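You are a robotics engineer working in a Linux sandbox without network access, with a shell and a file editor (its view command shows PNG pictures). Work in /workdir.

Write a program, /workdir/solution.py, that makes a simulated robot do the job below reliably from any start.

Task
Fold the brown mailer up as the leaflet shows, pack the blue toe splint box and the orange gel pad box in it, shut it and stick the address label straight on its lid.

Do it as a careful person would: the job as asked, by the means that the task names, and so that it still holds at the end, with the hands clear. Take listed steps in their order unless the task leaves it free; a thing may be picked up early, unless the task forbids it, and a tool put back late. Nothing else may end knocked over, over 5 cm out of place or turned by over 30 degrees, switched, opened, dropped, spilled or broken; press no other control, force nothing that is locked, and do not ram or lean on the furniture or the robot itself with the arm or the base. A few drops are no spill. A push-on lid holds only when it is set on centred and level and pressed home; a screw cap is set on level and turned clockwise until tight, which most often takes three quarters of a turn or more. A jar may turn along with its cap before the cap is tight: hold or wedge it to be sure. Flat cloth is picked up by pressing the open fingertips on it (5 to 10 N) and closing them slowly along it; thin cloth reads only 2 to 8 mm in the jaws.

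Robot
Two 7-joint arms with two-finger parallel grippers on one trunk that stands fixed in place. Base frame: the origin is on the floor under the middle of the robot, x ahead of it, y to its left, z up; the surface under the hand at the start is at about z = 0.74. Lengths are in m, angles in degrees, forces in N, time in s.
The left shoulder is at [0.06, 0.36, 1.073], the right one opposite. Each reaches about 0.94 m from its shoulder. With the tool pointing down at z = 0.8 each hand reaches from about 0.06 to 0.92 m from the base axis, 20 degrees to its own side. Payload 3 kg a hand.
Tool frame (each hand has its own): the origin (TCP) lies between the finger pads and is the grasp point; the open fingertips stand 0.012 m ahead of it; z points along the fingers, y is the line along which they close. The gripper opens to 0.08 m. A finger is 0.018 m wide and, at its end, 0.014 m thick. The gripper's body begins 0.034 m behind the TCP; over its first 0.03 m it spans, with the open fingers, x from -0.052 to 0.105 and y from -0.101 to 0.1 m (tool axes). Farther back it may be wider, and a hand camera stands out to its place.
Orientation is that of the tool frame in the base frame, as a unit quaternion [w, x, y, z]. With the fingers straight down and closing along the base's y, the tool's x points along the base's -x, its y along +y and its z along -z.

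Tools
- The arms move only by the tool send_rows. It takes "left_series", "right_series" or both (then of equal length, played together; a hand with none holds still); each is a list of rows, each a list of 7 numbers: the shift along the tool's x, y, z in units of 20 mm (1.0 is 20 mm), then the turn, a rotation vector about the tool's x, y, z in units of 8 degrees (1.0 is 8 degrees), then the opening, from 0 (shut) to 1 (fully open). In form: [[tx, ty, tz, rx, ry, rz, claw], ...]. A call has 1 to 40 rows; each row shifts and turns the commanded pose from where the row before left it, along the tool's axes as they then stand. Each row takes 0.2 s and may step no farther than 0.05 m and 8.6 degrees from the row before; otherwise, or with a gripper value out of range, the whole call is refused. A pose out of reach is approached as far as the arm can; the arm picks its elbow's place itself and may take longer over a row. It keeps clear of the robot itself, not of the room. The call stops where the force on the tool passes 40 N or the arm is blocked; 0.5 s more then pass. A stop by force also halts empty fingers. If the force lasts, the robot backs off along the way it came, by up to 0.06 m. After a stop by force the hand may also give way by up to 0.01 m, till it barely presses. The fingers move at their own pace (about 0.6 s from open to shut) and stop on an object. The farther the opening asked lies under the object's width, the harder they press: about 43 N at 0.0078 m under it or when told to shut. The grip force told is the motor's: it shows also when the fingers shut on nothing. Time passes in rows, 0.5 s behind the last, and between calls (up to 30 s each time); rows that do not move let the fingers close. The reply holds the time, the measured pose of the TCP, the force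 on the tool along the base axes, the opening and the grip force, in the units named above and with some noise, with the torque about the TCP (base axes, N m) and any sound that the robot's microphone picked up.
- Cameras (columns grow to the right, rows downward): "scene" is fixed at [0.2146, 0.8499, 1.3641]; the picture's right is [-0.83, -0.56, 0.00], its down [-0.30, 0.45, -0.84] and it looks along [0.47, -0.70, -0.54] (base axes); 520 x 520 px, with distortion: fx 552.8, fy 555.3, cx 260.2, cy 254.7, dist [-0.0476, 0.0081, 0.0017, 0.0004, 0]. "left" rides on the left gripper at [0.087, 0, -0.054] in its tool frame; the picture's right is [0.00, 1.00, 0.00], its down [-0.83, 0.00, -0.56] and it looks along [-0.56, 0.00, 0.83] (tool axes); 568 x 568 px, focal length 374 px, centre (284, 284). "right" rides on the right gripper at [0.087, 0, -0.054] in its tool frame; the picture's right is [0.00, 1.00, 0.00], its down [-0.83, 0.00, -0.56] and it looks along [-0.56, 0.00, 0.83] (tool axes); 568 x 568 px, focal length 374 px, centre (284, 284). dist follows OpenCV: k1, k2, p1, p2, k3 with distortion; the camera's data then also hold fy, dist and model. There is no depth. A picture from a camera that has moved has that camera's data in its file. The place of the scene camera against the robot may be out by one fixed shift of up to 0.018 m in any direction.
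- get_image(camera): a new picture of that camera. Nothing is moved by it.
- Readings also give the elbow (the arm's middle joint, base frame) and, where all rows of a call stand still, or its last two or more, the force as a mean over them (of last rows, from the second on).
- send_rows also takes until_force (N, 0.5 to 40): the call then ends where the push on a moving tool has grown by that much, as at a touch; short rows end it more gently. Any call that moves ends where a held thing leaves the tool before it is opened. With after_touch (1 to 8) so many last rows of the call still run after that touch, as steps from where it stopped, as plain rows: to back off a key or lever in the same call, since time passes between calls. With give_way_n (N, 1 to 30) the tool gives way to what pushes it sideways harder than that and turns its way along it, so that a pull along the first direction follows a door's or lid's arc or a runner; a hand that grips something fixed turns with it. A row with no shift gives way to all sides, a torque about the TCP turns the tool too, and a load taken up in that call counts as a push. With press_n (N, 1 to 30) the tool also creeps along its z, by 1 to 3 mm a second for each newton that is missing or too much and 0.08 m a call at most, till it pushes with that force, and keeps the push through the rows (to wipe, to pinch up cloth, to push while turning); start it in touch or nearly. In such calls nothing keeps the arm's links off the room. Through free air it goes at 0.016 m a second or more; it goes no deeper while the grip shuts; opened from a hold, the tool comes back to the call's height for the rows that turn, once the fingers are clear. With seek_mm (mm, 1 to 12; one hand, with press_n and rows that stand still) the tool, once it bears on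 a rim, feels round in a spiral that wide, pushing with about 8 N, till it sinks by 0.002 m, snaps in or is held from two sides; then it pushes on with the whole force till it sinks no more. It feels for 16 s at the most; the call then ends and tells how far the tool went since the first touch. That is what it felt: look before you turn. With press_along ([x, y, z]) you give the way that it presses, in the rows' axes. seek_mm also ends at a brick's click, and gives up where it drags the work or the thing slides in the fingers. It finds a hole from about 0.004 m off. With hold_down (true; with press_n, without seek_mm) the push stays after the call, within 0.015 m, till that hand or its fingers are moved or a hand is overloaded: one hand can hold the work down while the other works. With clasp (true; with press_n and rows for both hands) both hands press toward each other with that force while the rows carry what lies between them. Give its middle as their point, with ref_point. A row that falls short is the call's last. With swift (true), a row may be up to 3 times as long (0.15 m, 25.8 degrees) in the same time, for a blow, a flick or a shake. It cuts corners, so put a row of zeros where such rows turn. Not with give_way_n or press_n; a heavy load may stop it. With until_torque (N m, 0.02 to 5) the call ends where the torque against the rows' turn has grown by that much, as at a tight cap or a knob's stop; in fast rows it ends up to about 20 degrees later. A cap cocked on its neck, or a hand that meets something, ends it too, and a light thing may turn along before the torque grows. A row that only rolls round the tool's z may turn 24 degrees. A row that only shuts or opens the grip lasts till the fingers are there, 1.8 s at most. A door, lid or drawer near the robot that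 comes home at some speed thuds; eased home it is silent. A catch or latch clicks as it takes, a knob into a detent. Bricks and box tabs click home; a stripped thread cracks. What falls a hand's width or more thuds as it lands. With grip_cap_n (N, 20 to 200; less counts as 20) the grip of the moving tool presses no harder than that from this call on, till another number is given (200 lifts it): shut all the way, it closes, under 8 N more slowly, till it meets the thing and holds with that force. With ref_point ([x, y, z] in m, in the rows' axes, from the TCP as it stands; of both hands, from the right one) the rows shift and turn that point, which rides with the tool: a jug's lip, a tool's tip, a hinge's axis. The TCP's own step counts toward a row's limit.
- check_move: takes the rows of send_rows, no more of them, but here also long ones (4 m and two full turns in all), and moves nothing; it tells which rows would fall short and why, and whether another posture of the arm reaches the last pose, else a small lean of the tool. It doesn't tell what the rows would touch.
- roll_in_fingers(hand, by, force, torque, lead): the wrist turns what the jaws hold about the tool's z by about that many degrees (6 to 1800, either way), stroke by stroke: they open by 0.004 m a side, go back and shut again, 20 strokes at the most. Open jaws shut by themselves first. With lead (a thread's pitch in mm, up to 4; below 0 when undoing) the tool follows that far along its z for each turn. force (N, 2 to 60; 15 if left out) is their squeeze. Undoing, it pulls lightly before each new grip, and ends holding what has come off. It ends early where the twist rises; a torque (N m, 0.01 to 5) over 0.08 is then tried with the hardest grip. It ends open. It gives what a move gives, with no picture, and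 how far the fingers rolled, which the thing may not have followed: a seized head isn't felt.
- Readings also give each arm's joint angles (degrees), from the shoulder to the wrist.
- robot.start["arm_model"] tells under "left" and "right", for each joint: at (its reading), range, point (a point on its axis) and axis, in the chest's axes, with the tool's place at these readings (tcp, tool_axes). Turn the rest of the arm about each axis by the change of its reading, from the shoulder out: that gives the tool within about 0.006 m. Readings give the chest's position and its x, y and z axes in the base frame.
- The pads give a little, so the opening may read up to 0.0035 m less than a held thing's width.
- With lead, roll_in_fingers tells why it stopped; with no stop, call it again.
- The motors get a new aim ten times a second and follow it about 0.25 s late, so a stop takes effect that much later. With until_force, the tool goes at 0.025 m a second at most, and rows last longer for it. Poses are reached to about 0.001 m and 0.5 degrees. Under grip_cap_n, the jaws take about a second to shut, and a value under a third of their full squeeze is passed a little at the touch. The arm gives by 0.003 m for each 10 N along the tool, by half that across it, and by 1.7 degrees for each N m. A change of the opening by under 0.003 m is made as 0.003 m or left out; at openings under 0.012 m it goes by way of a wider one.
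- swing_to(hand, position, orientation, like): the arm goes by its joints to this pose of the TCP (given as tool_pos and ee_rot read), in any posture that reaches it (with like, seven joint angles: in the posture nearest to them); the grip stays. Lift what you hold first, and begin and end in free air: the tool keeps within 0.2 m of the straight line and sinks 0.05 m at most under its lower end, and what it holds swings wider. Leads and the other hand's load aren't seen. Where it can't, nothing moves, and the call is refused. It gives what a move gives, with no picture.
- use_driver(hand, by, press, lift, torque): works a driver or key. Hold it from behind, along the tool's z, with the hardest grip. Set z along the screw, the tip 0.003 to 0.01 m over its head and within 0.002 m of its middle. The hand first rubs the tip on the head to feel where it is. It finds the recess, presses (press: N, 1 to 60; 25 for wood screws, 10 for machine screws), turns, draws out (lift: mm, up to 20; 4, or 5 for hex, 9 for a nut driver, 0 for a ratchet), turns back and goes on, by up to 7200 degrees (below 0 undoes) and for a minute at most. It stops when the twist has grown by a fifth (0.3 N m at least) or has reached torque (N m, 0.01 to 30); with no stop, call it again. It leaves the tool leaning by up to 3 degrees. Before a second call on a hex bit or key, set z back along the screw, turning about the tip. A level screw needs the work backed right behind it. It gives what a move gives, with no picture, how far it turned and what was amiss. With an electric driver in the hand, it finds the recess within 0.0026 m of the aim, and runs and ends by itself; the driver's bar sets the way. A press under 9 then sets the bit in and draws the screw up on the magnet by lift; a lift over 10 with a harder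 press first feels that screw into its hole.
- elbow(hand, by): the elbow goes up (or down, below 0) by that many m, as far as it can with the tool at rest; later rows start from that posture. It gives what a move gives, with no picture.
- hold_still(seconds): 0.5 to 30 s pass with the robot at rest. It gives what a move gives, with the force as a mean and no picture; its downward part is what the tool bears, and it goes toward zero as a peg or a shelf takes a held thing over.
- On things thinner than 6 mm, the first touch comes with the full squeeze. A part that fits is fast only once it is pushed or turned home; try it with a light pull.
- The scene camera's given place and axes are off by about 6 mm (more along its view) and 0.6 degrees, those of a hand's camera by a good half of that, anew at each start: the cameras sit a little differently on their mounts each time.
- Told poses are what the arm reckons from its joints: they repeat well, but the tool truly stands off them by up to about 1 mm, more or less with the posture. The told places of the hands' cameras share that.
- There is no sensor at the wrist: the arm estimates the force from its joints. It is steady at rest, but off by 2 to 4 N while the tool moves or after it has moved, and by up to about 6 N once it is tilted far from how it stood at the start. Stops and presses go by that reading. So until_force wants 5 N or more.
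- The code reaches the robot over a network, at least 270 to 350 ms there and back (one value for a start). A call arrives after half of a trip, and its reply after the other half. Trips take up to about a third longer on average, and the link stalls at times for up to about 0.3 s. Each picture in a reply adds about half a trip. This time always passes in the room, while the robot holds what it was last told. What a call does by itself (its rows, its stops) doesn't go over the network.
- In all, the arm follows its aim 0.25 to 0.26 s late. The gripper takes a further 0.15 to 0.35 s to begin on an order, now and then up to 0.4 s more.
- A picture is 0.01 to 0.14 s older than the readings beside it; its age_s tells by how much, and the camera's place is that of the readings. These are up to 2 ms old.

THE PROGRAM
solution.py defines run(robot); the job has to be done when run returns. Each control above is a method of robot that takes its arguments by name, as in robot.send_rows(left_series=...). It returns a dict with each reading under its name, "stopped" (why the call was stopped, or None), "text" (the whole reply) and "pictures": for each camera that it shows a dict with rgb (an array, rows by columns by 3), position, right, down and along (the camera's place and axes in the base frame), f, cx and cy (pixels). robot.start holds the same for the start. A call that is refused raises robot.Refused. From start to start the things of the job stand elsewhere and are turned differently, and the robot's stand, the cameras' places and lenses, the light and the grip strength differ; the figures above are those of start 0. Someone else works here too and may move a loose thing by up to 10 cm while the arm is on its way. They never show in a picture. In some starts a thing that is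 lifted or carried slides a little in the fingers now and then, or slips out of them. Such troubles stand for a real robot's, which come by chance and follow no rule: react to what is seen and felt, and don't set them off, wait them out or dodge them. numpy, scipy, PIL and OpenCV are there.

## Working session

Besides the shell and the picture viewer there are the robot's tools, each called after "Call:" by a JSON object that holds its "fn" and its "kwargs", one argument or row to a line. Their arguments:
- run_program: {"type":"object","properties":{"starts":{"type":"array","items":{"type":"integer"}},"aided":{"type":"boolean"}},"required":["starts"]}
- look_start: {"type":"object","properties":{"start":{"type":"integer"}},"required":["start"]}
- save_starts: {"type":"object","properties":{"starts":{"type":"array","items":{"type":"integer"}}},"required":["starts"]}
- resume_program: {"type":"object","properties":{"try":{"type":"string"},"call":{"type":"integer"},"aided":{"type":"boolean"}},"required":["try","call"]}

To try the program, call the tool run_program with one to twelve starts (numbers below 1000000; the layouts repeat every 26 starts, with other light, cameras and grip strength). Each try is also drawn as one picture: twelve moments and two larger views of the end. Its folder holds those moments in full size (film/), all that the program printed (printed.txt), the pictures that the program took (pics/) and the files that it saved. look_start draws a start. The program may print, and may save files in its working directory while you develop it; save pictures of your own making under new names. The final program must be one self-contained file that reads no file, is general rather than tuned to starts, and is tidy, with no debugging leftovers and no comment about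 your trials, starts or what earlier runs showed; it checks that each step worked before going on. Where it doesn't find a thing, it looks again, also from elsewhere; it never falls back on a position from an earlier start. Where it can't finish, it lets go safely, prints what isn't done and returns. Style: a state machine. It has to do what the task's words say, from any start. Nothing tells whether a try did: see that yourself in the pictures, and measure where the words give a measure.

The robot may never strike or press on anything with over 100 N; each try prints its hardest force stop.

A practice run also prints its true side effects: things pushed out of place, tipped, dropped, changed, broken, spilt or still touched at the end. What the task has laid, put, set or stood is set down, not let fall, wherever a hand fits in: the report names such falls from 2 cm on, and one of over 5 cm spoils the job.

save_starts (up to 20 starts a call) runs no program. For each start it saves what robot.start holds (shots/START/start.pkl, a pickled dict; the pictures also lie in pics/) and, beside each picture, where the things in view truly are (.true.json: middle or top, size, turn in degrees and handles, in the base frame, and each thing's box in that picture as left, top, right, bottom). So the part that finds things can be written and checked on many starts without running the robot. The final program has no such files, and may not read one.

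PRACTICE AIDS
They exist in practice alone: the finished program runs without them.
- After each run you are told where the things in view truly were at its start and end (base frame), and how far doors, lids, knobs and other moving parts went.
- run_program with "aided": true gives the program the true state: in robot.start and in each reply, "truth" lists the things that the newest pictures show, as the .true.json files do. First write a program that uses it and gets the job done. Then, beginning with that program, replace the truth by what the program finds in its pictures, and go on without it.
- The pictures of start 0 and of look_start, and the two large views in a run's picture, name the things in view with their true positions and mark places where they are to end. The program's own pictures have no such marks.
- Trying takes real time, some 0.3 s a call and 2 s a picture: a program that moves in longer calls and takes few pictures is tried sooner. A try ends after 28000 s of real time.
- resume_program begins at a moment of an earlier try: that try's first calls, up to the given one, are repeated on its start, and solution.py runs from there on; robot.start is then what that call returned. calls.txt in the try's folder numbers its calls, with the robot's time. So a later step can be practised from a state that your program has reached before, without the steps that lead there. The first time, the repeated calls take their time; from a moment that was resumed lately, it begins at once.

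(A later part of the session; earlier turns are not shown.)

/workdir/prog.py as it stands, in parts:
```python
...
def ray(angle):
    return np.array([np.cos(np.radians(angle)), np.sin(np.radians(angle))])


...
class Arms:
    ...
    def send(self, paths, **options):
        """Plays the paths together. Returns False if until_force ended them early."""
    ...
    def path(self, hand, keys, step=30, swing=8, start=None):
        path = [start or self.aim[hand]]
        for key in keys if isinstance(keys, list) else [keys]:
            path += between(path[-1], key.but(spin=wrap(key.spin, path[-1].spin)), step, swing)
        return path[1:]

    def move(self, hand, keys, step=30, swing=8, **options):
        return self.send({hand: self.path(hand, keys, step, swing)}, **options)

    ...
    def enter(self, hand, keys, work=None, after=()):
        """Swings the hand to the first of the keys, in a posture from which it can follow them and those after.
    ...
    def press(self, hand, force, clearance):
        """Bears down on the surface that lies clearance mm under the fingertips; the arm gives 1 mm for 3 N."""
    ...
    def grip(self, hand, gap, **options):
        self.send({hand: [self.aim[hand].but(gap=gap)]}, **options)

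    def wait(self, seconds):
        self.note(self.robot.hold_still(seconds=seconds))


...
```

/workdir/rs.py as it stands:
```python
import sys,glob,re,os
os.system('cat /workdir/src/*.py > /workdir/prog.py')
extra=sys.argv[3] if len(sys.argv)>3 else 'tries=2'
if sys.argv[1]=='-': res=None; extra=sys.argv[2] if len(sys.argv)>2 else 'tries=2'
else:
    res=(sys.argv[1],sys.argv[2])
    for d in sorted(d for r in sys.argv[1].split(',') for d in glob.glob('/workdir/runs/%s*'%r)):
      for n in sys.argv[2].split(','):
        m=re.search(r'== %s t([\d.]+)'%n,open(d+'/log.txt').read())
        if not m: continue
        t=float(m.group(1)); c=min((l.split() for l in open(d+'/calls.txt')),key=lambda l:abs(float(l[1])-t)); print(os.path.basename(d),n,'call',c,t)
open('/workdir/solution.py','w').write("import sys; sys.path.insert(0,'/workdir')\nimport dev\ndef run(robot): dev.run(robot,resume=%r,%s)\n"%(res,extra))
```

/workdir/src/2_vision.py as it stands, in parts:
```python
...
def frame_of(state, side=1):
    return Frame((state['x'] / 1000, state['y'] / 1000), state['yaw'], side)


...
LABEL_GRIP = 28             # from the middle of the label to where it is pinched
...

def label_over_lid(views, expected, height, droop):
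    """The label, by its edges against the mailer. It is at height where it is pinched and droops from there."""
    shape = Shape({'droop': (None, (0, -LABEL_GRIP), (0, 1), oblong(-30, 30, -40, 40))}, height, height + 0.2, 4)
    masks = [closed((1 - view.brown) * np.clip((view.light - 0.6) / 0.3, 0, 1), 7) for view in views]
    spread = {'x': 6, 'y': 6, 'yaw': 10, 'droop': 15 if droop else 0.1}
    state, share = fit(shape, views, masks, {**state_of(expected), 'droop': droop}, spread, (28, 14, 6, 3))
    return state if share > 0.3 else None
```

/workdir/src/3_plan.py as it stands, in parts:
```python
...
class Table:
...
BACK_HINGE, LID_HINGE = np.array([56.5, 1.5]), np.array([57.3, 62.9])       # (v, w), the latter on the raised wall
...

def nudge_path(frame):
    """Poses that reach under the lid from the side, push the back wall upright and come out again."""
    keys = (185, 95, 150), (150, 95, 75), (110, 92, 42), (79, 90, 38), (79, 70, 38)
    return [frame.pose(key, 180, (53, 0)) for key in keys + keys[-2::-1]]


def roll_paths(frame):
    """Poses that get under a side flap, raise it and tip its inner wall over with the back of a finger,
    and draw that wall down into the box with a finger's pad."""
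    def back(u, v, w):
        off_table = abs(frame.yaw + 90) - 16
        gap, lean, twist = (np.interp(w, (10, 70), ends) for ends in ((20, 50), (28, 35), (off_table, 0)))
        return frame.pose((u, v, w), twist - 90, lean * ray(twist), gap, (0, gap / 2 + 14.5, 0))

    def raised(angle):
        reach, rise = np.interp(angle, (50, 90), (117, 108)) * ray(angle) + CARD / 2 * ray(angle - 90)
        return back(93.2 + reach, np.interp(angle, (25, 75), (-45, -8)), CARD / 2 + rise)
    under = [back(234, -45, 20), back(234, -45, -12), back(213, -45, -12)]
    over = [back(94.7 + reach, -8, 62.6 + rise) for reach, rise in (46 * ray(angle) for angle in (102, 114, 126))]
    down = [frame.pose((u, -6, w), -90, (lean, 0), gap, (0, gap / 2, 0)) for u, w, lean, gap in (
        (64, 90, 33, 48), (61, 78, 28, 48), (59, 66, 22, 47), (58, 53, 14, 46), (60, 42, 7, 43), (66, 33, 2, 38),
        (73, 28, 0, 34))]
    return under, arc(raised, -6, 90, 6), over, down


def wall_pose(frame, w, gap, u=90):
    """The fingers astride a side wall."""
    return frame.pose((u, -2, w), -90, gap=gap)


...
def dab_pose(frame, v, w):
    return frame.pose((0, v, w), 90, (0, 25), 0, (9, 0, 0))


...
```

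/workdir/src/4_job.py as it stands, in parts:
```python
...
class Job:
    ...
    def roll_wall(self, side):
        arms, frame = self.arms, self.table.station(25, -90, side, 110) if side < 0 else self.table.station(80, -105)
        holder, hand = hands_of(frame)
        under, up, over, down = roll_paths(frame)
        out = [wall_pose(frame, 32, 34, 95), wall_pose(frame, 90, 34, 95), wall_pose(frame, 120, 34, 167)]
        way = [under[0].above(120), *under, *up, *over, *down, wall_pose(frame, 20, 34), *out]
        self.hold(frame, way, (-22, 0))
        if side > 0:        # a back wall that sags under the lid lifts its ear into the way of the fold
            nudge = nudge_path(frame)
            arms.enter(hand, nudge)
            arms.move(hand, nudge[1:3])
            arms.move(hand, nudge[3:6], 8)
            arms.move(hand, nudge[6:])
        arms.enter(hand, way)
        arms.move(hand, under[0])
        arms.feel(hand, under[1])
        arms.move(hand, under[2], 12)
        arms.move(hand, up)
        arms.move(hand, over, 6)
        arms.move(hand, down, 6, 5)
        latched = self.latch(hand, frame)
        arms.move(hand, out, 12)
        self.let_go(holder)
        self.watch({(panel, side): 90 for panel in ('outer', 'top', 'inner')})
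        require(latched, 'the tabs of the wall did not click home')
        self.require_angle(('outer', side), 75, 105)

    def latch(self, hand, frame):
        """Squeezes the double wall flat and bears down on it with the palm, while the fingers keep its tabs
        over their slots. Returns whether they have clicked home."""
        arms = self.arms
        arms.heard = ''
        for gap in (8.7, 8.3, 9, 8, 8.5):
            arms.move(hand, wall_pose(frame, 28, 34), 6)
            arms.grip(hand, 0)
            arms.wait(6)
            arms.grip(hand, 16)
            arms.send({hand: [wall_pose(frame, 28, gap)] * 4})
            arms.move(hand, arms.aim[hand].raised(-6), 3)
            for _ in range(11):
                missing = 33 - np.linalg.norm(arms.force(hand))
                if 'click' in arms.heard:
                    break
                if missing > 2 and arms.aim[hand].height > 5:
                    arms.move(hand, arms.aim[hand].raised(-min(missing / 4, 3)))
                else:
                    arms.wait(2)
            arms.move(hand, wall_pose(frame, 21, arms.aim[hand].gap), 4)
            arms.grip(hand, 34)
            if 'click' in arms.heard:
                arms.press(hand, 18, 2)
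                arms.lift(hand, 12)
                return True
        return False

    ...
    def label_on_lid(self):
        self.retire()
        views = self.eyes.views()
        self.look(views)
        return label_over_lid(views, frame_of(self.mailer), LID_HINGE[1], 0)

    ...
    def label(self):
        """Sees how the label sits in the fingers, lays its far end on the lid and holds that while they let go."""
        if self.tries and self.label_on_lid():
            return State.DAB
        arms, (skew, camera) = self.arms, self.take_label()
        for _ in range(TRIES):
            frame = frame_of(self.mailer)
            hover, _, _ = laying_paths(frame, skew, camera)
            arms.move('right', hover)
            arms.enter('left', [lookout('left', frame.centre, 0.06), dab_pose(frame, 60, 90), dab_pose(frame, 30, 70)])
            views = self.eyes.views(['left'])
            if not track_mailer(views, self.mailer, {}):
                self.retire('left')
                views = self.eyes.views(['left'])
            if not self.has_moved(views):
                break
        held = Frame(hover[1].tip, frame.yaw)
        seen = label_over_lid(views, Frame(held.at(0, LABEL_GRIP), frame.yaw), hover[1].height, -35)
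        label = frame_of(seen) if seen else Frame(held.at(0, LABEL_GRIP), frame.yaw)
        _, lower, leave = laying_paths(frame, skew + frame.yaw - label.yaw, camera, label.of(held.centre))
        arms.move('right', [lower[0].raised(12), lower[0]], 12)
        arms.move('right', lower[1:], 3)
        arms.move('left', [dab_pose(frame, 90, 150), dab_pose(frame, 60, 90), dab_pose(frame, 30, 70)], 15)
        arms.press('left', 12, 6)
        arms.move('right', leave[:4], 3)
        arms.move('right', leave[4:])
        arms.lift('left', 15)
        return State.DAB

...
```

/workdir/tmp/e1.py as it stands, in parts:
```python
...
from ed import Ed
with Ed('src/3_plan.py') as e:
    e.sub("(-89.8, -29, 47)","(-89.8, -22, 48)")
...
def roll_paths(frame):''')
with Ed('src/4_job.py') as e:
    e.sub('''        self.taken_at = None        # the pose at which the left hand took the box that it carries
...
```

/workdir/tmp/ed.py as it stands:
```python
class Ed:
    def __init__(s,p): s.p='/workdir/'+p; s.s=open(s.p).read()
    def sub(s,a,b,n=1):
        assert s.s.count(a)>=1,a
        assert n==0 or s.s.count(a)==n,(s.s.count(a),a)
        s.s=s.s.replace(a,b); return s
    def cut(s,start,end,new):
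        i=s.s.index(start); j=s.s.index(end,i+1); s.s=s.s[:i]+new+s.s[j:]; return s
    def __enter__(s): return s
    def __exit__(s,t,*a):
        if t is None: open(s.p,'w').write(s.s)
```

```bash
cd /workdir && python3 - <<'E'
import sys; sys.path.insert(0,'tmp')
from ed import Ed
with Ed('src/4_job.py') as e:
    e.cut("        if side > 0:        # a back wall","        arms.enter(hand, way)","")
    e.sub("""            arms.move(hand, wall_pose(frame, 28, 34), 6)
            arms.grip(hand, 0)
""","""            arms.move(hand, wall_pose(frame, 26, 34), 6)
            arms.press(hand, 18, 8)
            arms.wait(3)
            arms.bearing.discard(hand)
            arms.send({hand: [wall_pose(frame, 21, 34), wall_pose(frame, 26, 30), wall_pose(frame, 26, 0)]})
""")
    e.sub("wall_pose(frame, 28, gap)] * 4","wall_pose(frame, 26, gap)] * 4")
    e.sub("arms.aim[hand].raised(-6), 3)","arms.aim[hand].raised(-5), 3)")
    e.sub("hover[1].height, -35)","hover[1].height, -32, skew)")
    e.sub("dab_pose(frame, 60, 90), dab_pose(frame, 30, 70)], 15)\n        arms.press('left', 12, 6)","dab_pose(frame, 60, 90), dab_pose(frame, 34, 70)], 15)\n        arms.press('left', 9, 6)")
    e.sub("frame_of(self.mailer), LID_HINGE[1], 0)","frame_of(self.mailer), LID_HINGE[1])")
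with Ed('src/3_plan.py') as e:
    e.cut("def nudge_path","def roll_paths","")
with Ed('src/2_vision.py') as e:
    e.sub("def label_over_lid(views, expected, height, droop):","def label_over_lid(views, expected, height, droop=0, skew=0):")
    e.sub('''It is at height where it is pinched and droops from there."""''','''It is at height where it is pinched and droops from there,
    in the direction of the fingers, which are askew to it by skew."""''')
    e.sub("(0, -LABEL_GRIP), (0, 1), oblong","(0, -LABEL_GRIP), ray(90 + skew), oblong")
E
sed -n '/def roll_wall/,/def right_wall/p' src/4_job.py; python3 rs.py 083_start4 RIGHT_WALL "tries=2,until='LEFT_WALL',fine=1.5"
```

```text
    def roll_wall(self, side):
        arms, frame = self.arms, self.table.station(25, -90, side, 110) if side < 0 else self.table.station(80, -105)
        holder, hand = hands_of(frame)
        under, up, over, down = roll_paths(frame)
        out = [wall_pose(frame, 32, 34, 95), wall_pose(frame, 90, 34, 95), wall_pose(frame, 120, 34, 167)]
        way = [under[0].above(120), *under, *up, *over, *down, wall_pose(frame, 20, 34), *out]
        self.hold(frame, way, (-22, 0))
        arms.enter(hand, way)
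        arms.move(hand, under[0])
        arms.feel(hand, under[1])
        arms.move(hand, under[2], 12)
        arms.move(hand, up)
        arms.move(hand, over, 6)
        arms.move(hand, down, 6, 5)
        latched = self.latch(hand, frame)
        arms.move(hand, out, 12)
        self.let_go(holder)
        self.watch({(panel, side): 90 for panel in ('outer', 'top', 'inner')})
        require(latched, 'the tabs of the wall did not click home')
        self.require_angle(('outer', side), 75, 105)

    def latch(self, hand, frame):
        """Squeezes the double wall flat and bears down on it with the palm, while the fingers keep its tabs
        over their slots. Returns whether they have clicked home."""
        arms = self.arms
        arms.heard = ''
        for gap in (8.7, 8.3, 9, 8, 8.5):
            arms.move(hand, wall_pose(frame, 26, 34), 6)
            arms.press(hand, 18, 8)
            arms.wait(3)
            arms.bearing.discard(hand)
            arms.send({hand: [wall_pose(frame, 21, 34), wall_pose(frame, 26, 30), wall_pose(frame, 26, 0)]})
            arms.wait(6)
            arms.grip(hand, 16)
            arms.send({hand: [wall_pose(frame, 26, gap)] * 4})
            arms.move(hand, arms.aim[hand].raised(-5), 3)
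            for _ in range(11):
                missing = 33 - np.linalg.norm(arms.force(hand))
                if 'click' in arms.heard:
                    break
                if missing > 2 and arms.aim[hand].height > 5:
                    arms.move(hand, arms.aim[hand].raised(-min(missing / 4, 3)))
                else:
                    arms.wait(2)
            arms.move(hand, wall_pose(frame, 21, arms.aim[hand].gap), 4)
            arms.grip(hand, 34)
            if 'click' in arms.heard:
                arms.press(hand, 18, 2)
                arms.lift(hand, 12)
                return True
        return False

    def right_wall(self):
083_start4 RIGHT_WALL call ['255', '611.4', 's', 'swing_to'] 611.4
```

Call:
{"fn": "resume_program", "kwargs": {
  "try": "083_start4",
  "call": 255,
  "aided": true
}}

```text
start 4: the program ran to its end; ended at 708 s after 46 calls; force stops 0; side effects: none; picture: runs/084_start4/film.png
truly, at the start (base frame, m): brown mailer middle [0.572, -0.092, 0.741], turned -81.0 degrees; blue toe splint box middle [0.551, 0.206, 0.749], turned -96.0 degrees; brown mailer inside top [0.576, -0.091, 0.743], turned -81.0 degrees; orange gel pad box middle [0.777, 0.248, 0.748], turned 157.0 degrees; address label middle [0.65, -0.421, 0.815], turned -107.0 degrees; brown mailer right front ear middle [0.506, -0.218, 0.741], turned to -0.0 degrees (shut 90.0, open 0.0); brown mailer left inner wall middle [0.543, 0.097, 0.741], turned to 0.0 degrees (shut 90.0, open 0.0); brown mailer right outer wall middle [0.592, -0.214, 0.741], turned to -0.0 degrees (shut 90.0, open 0.0); brown mailer right wall top middle [0.597, -0.248, 0.741], turned to 0.0 degrees (shut 90.0, open 0.0); brown mailer right inner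 wall middle [0.602, -0.281, 0.741], turned to 0.0 degrees (shut 90.0, open 0.0); brown mailer left wall top middle [0.548, 0.064, 0.741], turned to 0.0 degrees (shut 90.0, open 0.0); brown mailer front wall middle [0.487, -0.105, 0.741], turned to 0.0 degrees (shut 90.0, open 0.0); brown mailer left outer wall middle [0.553, 0.031, 0.741], turned to -0.0 degrees (shut 90.0, open 0.0); brown mailer left front ear middle [0.47, 0.009, 0.741], turned to -0.0 degrees (shut 90.0, open 0.0); brown mailer right back ear middle [0.675, -0.192, 0.741], turned to 0.0 degrees (shut 90.0, open 0.0); brown mailer left back ear middle [0.639, 0.035, 0.741], turned to 0.0 degrees (shut 90.0, open 0.0)
truly, at the end (base frame, m): brown mailer middle [0.531, 0.101, 0.741], turned -105.0 degrees; blue toe splint box middle [0.543, 0.482, 0.749], turned 0.0 degrees; brown mailer inside top [0.534, 0.1, 0.743], turned -105.0 degrees; orange gel pad box middle [0.764, 0.403, 0.748], turned 157.0 degrees; address label middle [0.65, -0.421, 0.815], turned -107.0 degrees; brown mailer right lid wing middle [0.607, -0.005, 0.845], turned to 86.8 degrees (shut 90.0, open 0.0); brown mailer left lid wing middle [0.649, 0.156, 0.845], turned to 86.5 degrees (shut 90.0, open 0.0); brown mailer tuck flap middle [0.692, 0.058, 0.873], turned to 49.2 degrees (shut 90.0, open 0.0); brown mailer right wall top middle [0.508, 0.014, 0.803], turned to 80.7 degrees (shut 90.0, open 0.0); brown mailer left back ear middle [0.588, 0.186, 0.772], turned to 74.6 degrees (shut 90.0, open 0.0); brown mailer left front ear middle [0.523, 0.198, 0.771], turned to 85.4 degrees (shut 90.0, open 0.0); brown mailer left inner wall middle [0.579, 0.286, 0.742], turned to -0.0 degrees (shut 90.0, open 0.0); brown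 mailer left wall top middle [0.571, 0.254, 0.742], turned to 0.1 degrees (shut 90.0, open 0.0); brown mailer right back ear middle [0.539, 0.005, 0.772], turned to 89.5 degrees (shut 90.0, open 0.0); brown mailer lid middle [0.636, 0.073, 0.825], turned to -64.1 degrees (shut 90.0, open 0.0); brown mailer left outer wall middle [0.562, 0.221, 0.742], turned to 0.3 degrees (shut 90.0, open 0.0)
truly, parts that move: brown mailer right front ear turns from 90 (shut) to 0 (open) degrees: -0 at the start, -0 to 147.2 on the way, 89.5 at the end; brown mailer left inner wall turns from 90 (shut) to 0 (open) degrees: 0 at the start, 0 to 0 on the way, -0 at the end; brown mailer right outer wall turns from 90 (shut) to 0 (open) degrees: -0 at the start, -0 to 90.4 on the way, 89.6 at the end; brown mailer right wall top turns from 90 (shut) to 0 (open) degrees: 0 at the start, -0.1 to 81.1 on the way, 80.7 at the end; brown mailer right inner wall turns from 90 (shut) to 0 (open) degrees: 0 at the start, 0 to 114.5 on the way, 98.5 at the end; brown mailer left wall top turns from 90 (shut) to 0 (open) degrees: 0 at the start, 0 to 0.2 on the way, 0.1 at the end; brown mailer front wall turns from 90 (shut) to 0 (open) degrees: 0 at the start, 0 to 131.9 on the way, 90 at the end; brown mailer left outer wall turns from 90 (shut) to 0 (open) degrees: -0 at the start, -0.3 to 0.3 on the way, 0.3 at the end
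```

```bash
cd /workdir; sed 's/ J[-0-9,]*//; s/ M([^)]*)//' runs/084_start4/trace.txt | awk '/R7 \(25/,0' | cut -c1-120
```

```text
 628.7  R7 (256 -45 -24) F(0 1 -2) g21.7
 630.0  R2 (236 -45 -24) F(2 1 -1) g21.1
 634.1  R16 (127 -9 86) F(1 1 -1) g49.0 Rfear=89 Rbear=88 Router=84 Rtop=7 Rinner=6
 636.1  R6 (100 -9 78) F(2 1 2) g49.2 Rbear=90 Router=90 Rtop=22 Rinner=13
 640.0  R15 (88 -7 29) F(-2 1 4) g34.2 Router=89 Rtop=64 Rinner=93
 641.1  R1 (89 -3 27) F(-2 -1 2) g34.4 Rtop=62 Rinner=98
 643.3  R6 (87 -2 21) F(0 -3 19) g34.2 Rinner=100
 647.1 wait R0 (87 -2 20) F(-1 -2 18) g34.0 back=81 Rtop=70 Rinner=92
 649.1  R3 (89 -2 25) F(-0 1 -0) g9.1 Rinner=111
 656.0 wait
 657.5  R1 (89 -3 26) F(-1 1 -1) g16.3 Rtop=66 Rinner=109
 659.8  R4 (89 -2 26) F(-1 1 -1) g9.1 Router=90 Rinner=114
 661.0  R2 (89 -2 25) F(2 -2 8) g9.1
 662.1  R1 (89 -2 25) F(3 -1 14) g9.1
 663.3  R1 (89 -2 25) F(6 -3 22) g9.1
 664.4  R1 (89 -2 25) F(7 -3 26) g9.1
 665.5  R1 (89 -2 25) F(9 -4 30) g9.1
 668.3 wait R0 (88 -2 24) F(7 -3 30) g9.1
 669.5  R1 (88 -1 25) F(8 -2 30) g9.1
 672.3 wait R0 (88 -1 24) F(7 -2 30) g9.1 Rtop=67
 673.4  R1 (88 -1 24) F(8 -3 32) g9.1 Rinner=112
 676.2 wait R0 (87 -1 24) F(8 -2 32) g9.1
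 679.1 wait R0 (87 -1 24) F(7 -2 31) g9.1 Rtop=69 Rinner=111
 682.0 wait R0 (88 -1 19) F(5 -2 21) g10.1 back=83 Rtop=80 Rinner=100
##   682 TEXT heard: click, click
 683.5  R3 (90 -3 20) F(-1 1 -2) g9.7 back=88
 685.0  R1 (89 -3 21) F(0 1 -1) g33.6
 686.6  R4 (88 -3 19) F(2 -3 14) g33.6
 687.7  R1 (88 -2 19) F(2 -2 15) g33.6
 689.0  R2 (90 -3 24) F(-0 1 -0) g33.6
 692.5  R13 (167 -3 120) F(-0 1 -1) g33.6
 694.8  R3 (166 -3 179) F(1 0 -1) g79.6
 698.5  R0 (212 107 270) F(0 1 -0) g79.6
 700.0  L1 (-61 -56 32) F(2 -0 -2) g33.8
 702.6  L8 (-80 -56 160) F(2 2 -1) g33.8
 704.5  L2 (-79 -56 170) F(2 1 -0) g79.6 R2 (212 107 270) F(0 1 -1) g79.6
 706.7  L0 (-212 -7 270) F(0 1 -1) g79.6
##   707 track l2,r3 q0.99 0.4s (531 101 -104.8) e(-0.3 0.1 0.2) Router 89/90? Rtop 99/81 Rinner 88/98?
## == LEFT_WALL t706.7 real 250 
## END t706.7 real 250 front=90 back=88 lid=-64 tuck=49 Rfear=90 Rbear=90 Rwing=87 Router=90 Rtop=81 Rinner=98 Lfear=85 
```

```bash
cd /workdir && for k in 0 4 7; do grep -E "back=|Rbear=|== " runs/083_start$k/trace.txt | awk '/== BACK/,/== PACK_B/' | sed -E 's/ J[-0-9,]*//; s/ M\([^)]*\)//; s/ F\([^)]*\)//g; s/ g[0-9.]*//g; s/(Rf|Lf|Ro|Rt|Ri|Lo|Lt|Li|tuck|Lb|Rw|Lw)[a-z]*=[-0-9]*//g' | tr '\n' '|' | sed 's/  */ /g' | cut -c1-2000; echo; echo; done; head -8 runs/084_start4/trace.txt | cut -c1-250
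```

```text
## == BACK_WALL t246.5 real 547 | 273.2 L40 (-1 149 168) R40 (27 -25 7) back=57 lid=4 | 276.7 L12 (-0 229 81) R12 (27 -25 7) back=23 lid=-2 | 281.0 L1 (1 215 74) R1 (28 -29 7) back=49 lid=-43 | 283.5 L8 (1 186 108) R8 (28 -29 7) back=70 lid=-54 | 289.2 L24 (0 86 122) R24 (28 -28 7) back=154 lid=-110 Rbear=-49 | 298.0 wait L0 (0 82 119) R0 (28 -28 7) back=159 lid=-114 Rbear=-73 | 302.5 L18 (-1 160 131) R18 (28 -26 7) back=87 lid=-60 Rbear=-41|## == FRONT_WALL t313.8 real 730 |## == LEFT_EARS t380.1 real 886 | 393.6 R3 (60 -59 32) front=86 back=84| 397.8 R16 (24 -59 32) back=82 lid=-62| 439.8 wait back=81| 444.0 L17 (-222 14 123) Rbear=-37|## == RIGHT_EARS t459.2 real 1149 | 512.5 R24 (77 33 23) back=82 Rbear=133| 516.4 wait back=81| 522.8 R3 (221 14 181) Rbear=76|## == RIGHT_WALL t535.2 real 1369 | 558.0 R10 (78 90 38) back=88| 563.5 R0 (258 -46 121) back=86| 573.4 R16 (127 -8 86) back=78 Rbear=88 | 575.4 R6 (100 -8 77) Rbear=90 | 580.4 R1 (89 -3 28) back=80 | 588.8 wait R0 (90 -3 28) back=81| 604.5 wait R0 (88 -1 19) back=83 | 606.2 R4 (90 -3 20) back=88|## == LEFT_WALL t628.5 real 1658 | 685.7 L13 (-167 -1 121) back=89|## == PACK_BLUE t700.5 real 1894 |


## == BACK_WALL t325.1 real 708 | 353.3 L40 (0 150 168) R40 (25 -24 7) back=58 lid=4 | 356.6 L12 (1 229 81) R12 (26 -24 7) back=23 lid=-1 | 360.9 L1 (2 221 76) R1 (27 -30 7) back=35 lid=-22 | 363.3 L8 (1 187 109) R8 (27 -30 7) back=68 lid=-50 | 369.0 L24 (1 87 123) R24 (27 -29 7) back=151 lid=-109 Rbear=-40| 377.9 wait L0 (1 82 120) R0 (27 -28 7) back=158 lid=-113 Rbear=-69 | 382.4 L18 (-0 161 132) R18 (27 -27 7) back=86 lid=-58 Rbear=-38|## == FRONT_WALL t393.2 real 895 |## == LEFT_EARS t458.2 real 1053 | 471.6 R3 (60 -59 32) front=86 back=83 lid=-60| 475.7 R16 (24 -61 32) back=81 lid=-62| 498.6 L4 (-223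 -32 190) Rbear=-37| 519.1 wait L0 (-76 33 23) back=80| 523.4 L17 (-221 14 123) Rbear=-35 |## == RIGHT_EARS t537.9 real 1302 | 589.3 R24 (76 35 22) back=82 Rbear=141| 593.3 wait back=80 Rbear=139| 599.6 R3 (221 15 181) Rbear=80|## == RIGHT_WALL t611.4 real 1517 | 631.3 R10 (79 89 38) back=87| 636.6 R0 (258 -46 120) back=85| 647.0 R16 (127 -8 87) back=80 Rbear=88 | 649.1 R6 (101 -7 79) Rbear=90 | 663.1 wait L0 (-60 -55 32) back=82| 752.2 R4 (89 -2 20) back=88 |## == LEFT_WALL t774.4 real 2052 |## == PACK_BLUE t847.0 real 2281 |


## == BACK_WALL t298.9 real 643 | 326.4 L40 (0 149 168) R40 (26 -24 7) back=58 lid=4 | 329.7 L12 (1 230 80) R12 (26 -24 7) back=23 lid=-2 | 333.2 L1 (2 225 77) R1 (27 -28 7) back=28 lid=-11 | 334.3 L1 (1 214 74) R1 (27 -28 7) back=52 lid=-47 | 336.8 L8 (1 186 107) R8 (27 -28 7) back=72 lid=-57 | 342.5 L24 (2 85 122) R24 (27 -28 7) back=155 lid=-111 Rbear=-53 | 351.4 wait L0 (2 82 119) R0 (27 -27 7) back=160 lid=-114 Rbear=-74 | 355.8 L18 (1 160 131) R18 (27 -26 7) back=88 lid=-61 Rbear=-41|## == FRONT_WALL t367.1 real 820 |## == LEFT_EARS t433.1 real 976 | 446.2 R3 (60 -59 32) front=86 back=85| 450.3 R16 (22 -69 33) back=83 lid=-62| 470.2 L21 (-224 -32 125) back=82 | 497.3 L17 (-220 14 123) Rbear=-39|## == RIGHT_EARS t511.7 real 1206 | 563.0 R24 (76 34 22) Rbear=136| 567.0 wait back=78| 573.5 R3 (221 14 182) Rbear=77|## == RIGHT_WALL t585.8 real 1426 | 606.0 R10 (80 90 37) back=88| 611.4 R0 (258 -46 120) back=86| 621.2 R16 (127 -9 88) back=79 Rbear=88 | 623.3 R6 (99 -8 79) Rbear=90 | 629.8 R1 (89 -2 29) back=81 | 649.0 R1 (88 -2 20) back=83 | 652.9 R4 (90 -2 22) back=88 |## == LEFT_WALL t679.7 real 1691 |## == PACK_BLUE t795.4 real 2077 |


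## resumed 611.4 611.4
## == RIGHT_WALL t611.4 real 0 
 613.7  L0 (-76 -61 169) F(0 1 -2) g79.6 J-4,-0,16,144,34,42,-119 front=79 back=80 lid=-63 tuck=49 Rfear=84 Rbear=80 Rwing=87 Lfear=86 Lbear=75 Lwing=87 M(531 131 -104 t0)
 615.4  L4 (-77 -60 74) F(-1 0 -0) g33.6 J-4,15,17,143,39,29,-127
##   615 track r1 q0.95 0.2s (531 131 -104.4) e(-0.1 0.1 -0.4)
 617.8  L4 (-61 -56 32) F(-0 -0 -0) g33.6
 619.6  L3 (-61 -56 32) F(-0 -1 -0) g2.9 front=90 M(531 132 -104 t0)
 621.3  L4 (-31 -48 32) F(-1 0 -2) g2.9 M(531 101 -105 t0)
```

```bash
cd /workdir && awk '/== BACK_WALL/,/== FRONT/' runs/083_start4/trace.txt | cut -c1-200; grep -h -E "wait.*back=1" runs/0[3-8]*/trace.txt | cut -c1-150 | sort | uniq | tail -30
```

```text
## == BACK_WALL t325.1 real 708 
 329.0  R0 (25 -26 120) F(1 1 -0) g80.0 J12,27,31,125,18,15,-66
 331.1  R6 (24 -25 12) F(0 0 -0) g80.0 J14,43,28,120,15,5,-69
 333.1  R6 (25 -25 7) F(-3 -2 17) g79.6
 334.2  R1 (25 -25 7) F(-3 -3 19) g79.6
##   334 track l37 q0.98 0.1s (479 100 -2.8) e(-1.0 0.8 0.2)
 338.6  L0 (-1 226 120) F(1 1 1) g79.2 J3,3,2,151,-0,27,2 M(480 100 -3 t0)
 340.5  L2 (0 228 71) F(2 1 -1) g42.4 R2 (25 -25 7) F(-3 -3 19) g79.6
 342.4  L5 (0 227 21) F(0 1 -1) g42.4 J6,21,-1,148,3,12,-1 R5 (25 -25 7) F(-3 -3 19) g79.6
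 344.5  L3 (0 227 21) F(1 1 1) g2.9 R3 (25 -25 7) F(-4 -3 19) g79.6 tuck=90
 353.3  L40 (0 150 168) F(2 -4 -5) g2.9 J21,-3,-11,149,34,36,-21 R40 (25 -24 7) F(-2 -1 19) g79.6 back=58 lid=4 tuck=9 M(480 101 -3 t0)
 356.6  L12 (1 229 81) F(-3 -2 -1) g2.9 J11,18,-21,139,63,58,-64 R12 (26 -24 7) F(-2 -0 19) g79.6 back=23 lid=-1 tuck=24 M(481 101 -3 t0)
 357.7  L1 (1 228 79) F(-4 11 2) g2.9 R1 (26 -25 7) F(-2 -3 19) g79.8 tuck=26 M(481 99 -3 t0)
 358.7  L1 (1 227 79) F(-4 16 5) g2.9 R1 (26 -27 7) F(-1 -6 19) g79.8 M(481 98 -3 t0)
 359.8  L1 (2 225 78) F(-4 20 7) g2.9 R1 (27 -28 7) F(-1 -10 20) g79.8 lid=-4 tuck=29 M(482 96 -3 t0)
 360.9  L1 (2 221 76) F(-2 19 5) g2.9 R1 (27 -30 7) F(-2 -13 20) g79.8 back=35 lid=-22 tuck=35 M(482 95 -3 t0)
 363.3  L8 (1 187 109) F(1 8 3) g2.9 J24,7,-18,147,48,36,-40 R8 (27 -30 7) F(-1 -12 19) g79.8 back=68 lid=-50 tuck=50
 369.0  L24 (1 87 123) F(-5 16 15) g2.9 R24 (27 -29 7) F(-0 -10 19) g79.8 back=151 lid=-109 tuck=25 Rbear=-40 M(482 95 -2 t0)
 377.9 wait L0 (1 82 120) F(0 5 6) g2.9 R0 (27 -28 7) F(-0 -9 19) g79.8 back=158 lid=-113 tuck=21 Rbear=-69 Lbear=-69 M(482 96 -2 t0)
 382.4  L18 (-0 161 132) F(2 -2 -1) g2.9 J27,2,-16,149,26,30,-14 R18 (27 -27 7) F(0 -5 19) g79.8 back=86 lid=-58 tuck=50 Rbear=-38 M(482 97 -2 t0)
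 383.8  L1 (0 161 131) F(0 -1 -1) g35.7 R1 (27 -27 7) F(1 -5 18) g79.8 M(482 98 -2 t0)
 385.1  L2 (-0 172 180) F(1 -0 -4) g35.7 R2 (27 -27 7) F(2 -5 18) g79.8
 386.4  R2 (24 -25 17) F(-0 -0 -1) g80.0 M(481 98 -3 t0)
 388.2  L5 (0 172 179) F(0 0 -2) g80.0 R5 (25 -26 120) F(0 0 -1) g80.0 J12,28,32,125,18,16,-66 Lbear=-38
 391.2  L0 (-10 270 270) F(1 -0 0) g80.0 J-0,-18,-1,146,-0,52,-91
 393.2  R0 (10 -170 270) F(0 -0 1) g80.0 J29,-3,6,130,1,53,-56
##   393 track l38,r39 q1.00 0.4s (480 98 -2.5) e(-0.9 0.3 0.5) tuck 46/50 back 86/86 lid -59/-59
## == FRONT_WALL t393.2 real 895 
 286.7 wait L0 (1 82 120) F(-1 6 7) g2.9 R0 (28 -28 7) F(-3 -8 20) g80.0 back=159 lid=-114 tuck=20 Rbear=-73 Lbear=-73
 292.0 wait L0 (1 82 123) F(1 6 4) g3.0 R0 (28 -30 7) F(-0 -8 20) g79.9 back=155.6 lid=-110.1 tuck=20.1 Rbear=-60.4 Lbear=-60.4 M(434 95 -1 t0)
 297.1 wait L0 (1 81 118) F(0 7 7) g2.9 R0 (28 -28 7) F(-2 -10 22) g79.9 back=159 lid=-114 tuck=21 Rbear=-73 Lbear=-73
 298.0 wait L0 (0 82 119) F(1 7 6) g3.0 R0 (28 -28 7) F(-0 -7 19) g79.9 back=159 lid=-114 tuck=20 Rbear=-73 Lbear=-73 M(433 95 -3 t0)
 298.1 wait L0 (0 81 119) F(1 8 6) g3.0 R0 (28 -28 7) F(-2 -8 23) g79.9 back=159 lid=-114 tuck=20 Rbear=-73 Lbear=-73 M(435 95 -2 t0)
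 299.0 wait L0 (1 88 125) F(2 7 8) g2.9 R0 (27 -25 7) F(-2 -9 27) g79.9 back=149 lid=-106 tuck=22 Rbear=-38 Lbear=-38 M(432 97 -3 t0)
 309.2 wait L0 (2 82 119) F(1 6 9) g2.9 R0 (27 -28 7) F(-5 -10 24) g79.9 back=160 lid=-114 tuck=20 Rbear=-74 Lbear=-74 M(437 104 -2 t0)
 310.0 wait L0 (0 87 126) F(0 6 5) g3.0 R0 (28 -24 7) F(-1 -7 22) g79.9 back=150 lid=-105 tuck=22 Rbear=-39 Lbear=-39 M(435 95 -1 t0)
 313.1 wait L0 (1 81 119) F(3 7 11) g2.9 R0 (28 -27 7) F(-2 -12 23) g79.8 back=159 lid=-114 tuck=20 Rbear=-73 Lbear=-73
 318.1 wait L0 (2 82 119) F(2 7 11) g2.9 R0 (27 -28 6) F(-1 -8 20) g80.1 back=160 lid=-114 tuck=20 Rbear=-74 Lbear=-74 M(437 106 -2 t0)
 324.5 wait L0 (1 88 126) F(-0 7 8) g2.9 R0 (28 -24 7) F(-1 -7 20) g79.4 back=150 lid=-106 tuck=21 Rbear=-41 Lbear=-41 M(483 105 -3 t0)
 324.7 wait L0 (1 82 119) F(2 6 8) g2.9 R0 (27 -28 6) F(-1 -8 20) g79.6 back=159 lid=-114 tuck=20 Rbear=-72 Lbear=-72 M(480 96 -2 t0)
 331.9 wait L0 (2 81 118) F(2 9 9) g2.8 R0 (29 -29 7) F(-1 -13 18) g79.9 back=160 lid=-114 tuck=21 Rbear=-75 Lbear=-75
 333.9 wait L0 (0 87 126) F(4 5 10) g2.9 R0 (27 -24 7) F(-2 -5 20) g80.1 back=151 lid=-105 tuck=20 Rbear=-45 Lbear=-45 M(434 97 -2 t0)
 334.9 wait L0 (1 81 119) F(-1 7 8) g2.9 R0 (28 -30 7) F(1 -8 21) g79.7 back=159 lid=-113 tuck=20 Rbear=-72 Lbear=-72 M(436 97 -1 t0)
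 335.5 wait L0 (1 82 119) F(3 8 9) g2.9 R0 (27 -29 6) F(1 -9 20) g79.9 back=159 lid=-114 tuck=21 Rbear=-70 Lbear=-70
 339.9 wait L0 (1 82 120) F(-1 8 9) g2.9 R0 (28 -29 7) F(-0 -10 21) g79.6 back=160 lid=-114 tuck=19 Rbear=-74 Lbear=-74 M(435 96 -1 t0)
 350.2 wait L0 (1 81 118) F(1 7 7) g2.9 R0 (29 -28 7) F(1 -9 20) g79.4 back=159 lid=-114 tuck=21 Rbear=-71 Lbear=-71
 351.4 wait L0 (2 82 119) F(2 9 8) g2.9 R0 (27 -27 7) F(-0 -11 21) g80.1 back=160 lid=-114 tuck=20 Rbear=-74 Lbear=-74
 359.7 wait L0 (1 82 119) F(0 7 6) g2.7 R0 (27 -29 7) F(-1 -7 25) g79.7 back=159 lid=-114 tuck=20 Rbear=-72 Lbear=-72
 377.9 wait L0 (1 82 120) F(0 5 6) g2.9 R0 (27 -28 7) F(-0 -9 19) g79.8 back=158 lid=-113 tuck=21 Rbear=-69 Lbear=-69 M(482 96 -2 t0)
 382.1 wait L0 (2 81 119) F(0 8 10) g2.9 R0 (28 -28 7) F(-0 -9 24) g79.9 back=159 lid=-114 tuck=21 Rbear=-73 Lbear=-73 M(482 96 -3 t0)
 389.5 wait L0 (1 88 126) F(1 7 5) g2.9 R0 (29 -24 7) F(0 -8 18) g80.0 back=148 lid=-105 tuck=22 Rbear=-35 Lbear=-35 M(483 97 -2 t0)
```

```bash
cd /workdir && for d in runs/082_start* runs/083_start*; do grep -B6 -A3 "left hand): the held thing left" $d/trace.txt | sed -E 's/ J[-0-9,]*//' | grep -v "track\|TEXT" | cut -c1-110 | sed "s|^|${d#runs/} |"; done
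```

```text
082_start1  676.9  L1 (-90 -3 31) F(3 2 6) g9.4 Ltop=72 Linner=109 M(427 -10 -90 t0)
082_start1  683.7 wait L0 (-89 -3 31) F(3 -2 9) g9.4 R0 (60 -55 32) F(-3 -4 7) g2.9
082_start1  686.3  L1 (-89 -3 31) F(2 1 2) g16.2 Ltop=69 M(427 -11 -90 t1)
082_start1  688.3  L4 (-89 -3 31) F(3 1 1) g10.1 M(427 -10 -90 t1)
082_start1  690.1  L3 (-90 -2 24) F(1 -0 1) g9.7 Ltop=80 Linner=100 M(426 -10 -90 t0)
082_start1  691.3  L2 (-90 -2 24) F(1 -0 3) g9.7 M(427 -10 -90 t0)
082_start1  692.4  L1 (-89 -2 23) F(-1 -1 5) g9.7
082_start1  693.9  L1 (-89 -2 21) F(1 -0 1) g33.5
082_start1 --
082_start1  774.0  L2 (-419 188 45) F(1 0 0) g76.0
082_start1 ##   774 good l53 q0.42 0.0s orange e(-0.6 2.3 -0.0)
082_start1  777.0  L8 (-419 187 10) F(0 -0 1) g76.0
082_start1  780.0  L1 (-420 187 10) F(0 -0 1) g48.6
082_start1  781.4  L2 (-419 187 41) F(-0 0 -0) g48.6
082_start1  785.3  L20 (-285 44 44) F(1 2 -0) g32.8
082_start1  788.1  L7 (-210 -35 45) F(1 -0 2) g0.0
082_start1 ## 788 PRINT Could not pack the gel pad box: the orange box slipped out of the fingers.
082_start1  789.9  R1 (220 51 270) F(-0 1 0) g79.9
082_start4  838.9  L8 (-307 222 10) F(-0 -0 0) g76.0
082_start4  841.3  L1 (-307 222 9) F(-0 0 -0) g48.6
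082_start4  842.6  L2 (-307 222 39) F(-0 2 -2) g48.6
082_start4  848.0  L23 (-211 -36 44) F(-1 1 -1) g48.6
082_start4  850.3  L14 (-182 -36 91) F(-2 2 -0) g36.9
082_start4  853.6  L12 (-1 2 85) F(1 1 1) g0.0
082_start4 ## 854 PRINT Could not pack the gel pad box: the orange box slipped out of the fingers.
082_start4  855.4  R1 (219 49 270) F(1 1 -1) g80.0
083_start12  754.9  L2 (-385 -1 44) F(2 -0 -0) g76.4
083_start12 ##   755 good l54 q0.82 0.1s blue e(3.4 1.8 -0.3)
083_start12  757.9  L8 (-385 -0 9) F(0 -0 1) g76.4
083_start12  760.4  L1 (-385 -1 9) F(0 -0 1) g46.3
083_start12  761.6  L2 (-385 -1 39) F(1 -1 -1) g46.3
083_start12  764.7  L21 (-385 -0 41) F(1 -1 -0) g35.7
083_start12  767.5  L10 (-210 -0 45) F(1 0 -1) g0.0
083_start12 ## 768 PRINT Could not pack the toe splint box: the blue box slipped out of the fingers.
083_start12  769.0  L1 (-210 -0 45) F(1 -0 -1) g30.0
083_start12 --
083_start12 ##   816 good l62 q1.00 0.0s orange e(2.7 0.7 0.0)
083_start12  817.9  L2 (-289 242 44) F(1 -0 -0) g76.0
083_start12 ##   818 good l63 q0.89 0.1s orange e(3.3 0.7 0.1)
083_start12  820.9  L8 (-289 242 9) F(1 -0 -0) g76.0
083_start12  823.4  L1 (-289 242 9) F(1 -0 0) g48.4
083_start12  825.0  L2 (-289 241 39) F(0 0 -0) g43.5
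083_start12  826.0  L1 (-289 241 39) F(1 0 -1) g17.6
083_start12 ## 826 PRINT Could not pack the gel pad box: the orange box slipped out of the fingers.
083_start12  827.5  L1 (-289 241 39) F(0 0 -0) g30.5
083_start4   27.1  L2 (-305 256 44) F(-1 1 -0) g76.0
083_start4 ##   27 good l10 q0.50 0.0s orange e(-0.1 -0.0 -0.4)
083_start4   30.1  L8 (-304 256 8) F(-1 -0 1) g76.0
083_start4   32.4  L1 (-304 256 9) F(-1 -0 1) g48.6
083_start4   33.7  L2 (-304 255 38) F(1 3 -1) g48.6
083_start4   35.9  L8 (-426 265 39) F(-0 1 1) g31.2
083_start4   37.3  L3 (-458 267 39) F(0 2 0) g0.0
083_start4 ## 37 PRINT Could not move the two boxes out of the way: the orange box slipped out of the fingers.
083_start4   38.8  L1 (-459 268 39) F(-0 2 -1) g30.0
083_start4 --
083_start4  909.6  L2 (-303 227 44) F(0 1 -0) g76.0
083_start4 ##   910 good l63 q0.58 0.1s orange e(0.5 1.1 -1.1)
083_start4  912.8  L8 (-303 227 9) F(-1 0 0) g76.0
083_start4  915.2  L1 (-303 227 9) F(-1 0 0) g48.6
083_start4  916.5  L2 (-303 227 39) F(1 1 -2) g49.6
083_start4  917.2  L22 (-303 227 39) F(1 2 -2) g25.3
083_start4  922.5  L22 (-210 0 45) F(-1 2 -1) g0.0
083_start4 ## 922 PRINT Could not pack the gel pad box: the orange box slipped out of the fingers.
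083_start4  924.0  L1 (-210 0 45) F(-1 2 -1) g30.0
083_start5  824.4  L8 (-286 264 10) F(1 -1 1) g75.6
083_start5  826.6  L1 (-286 264 10) F(1 -0 1) g48.6
083_start5  827.9  L2 (-286 264 40) F(1 -0 -3) g48.6
083_start5  834.0  L26 (-210 0 43) F(0 -1 1) g48.3
083_start5  835.7  L10 (-206 1 50) F(2 -0 -0) g0.5
083_start5  839.0  L12 (1 2 48) F(1 -1 -1) g0.5
083_start5 ## 839 PRINT Could not pack the gel pad box: the orange box slipped out of the fingers.
083_start5  840.4  L1 (0 1 48) F(1 0 0) g29.4
083_start8  778.2  L2 (-316 221 45) F(0 0 1) g75.6
083_start8 ##   778 good l57 q0.52 0.0s orange e(-0.2 0.1 0.2)
083_start8  781.2  L8 (-316 222 9) F(0 0 1) g75.6
083_start8  783.5  L1 (-316 222 10) F(1 -0 1) g48.6
083_start8  784.8  L2 (-316 222 40) F(-1 -1 0) g48.6
083_start8  788.5  L18 (-245 71 44) F(1 -0 -0) g33.8
083_start8  790.4  L5 (-210 -1 45) F(-1 2 0) g0.0
083_start8 ## 790 PRINT Could not pack the gel pad box: the orange box slipped out of the fingers.
083_start8  791.8  L1 (-210 -0 45) F(-1 2 0) g29.9
```

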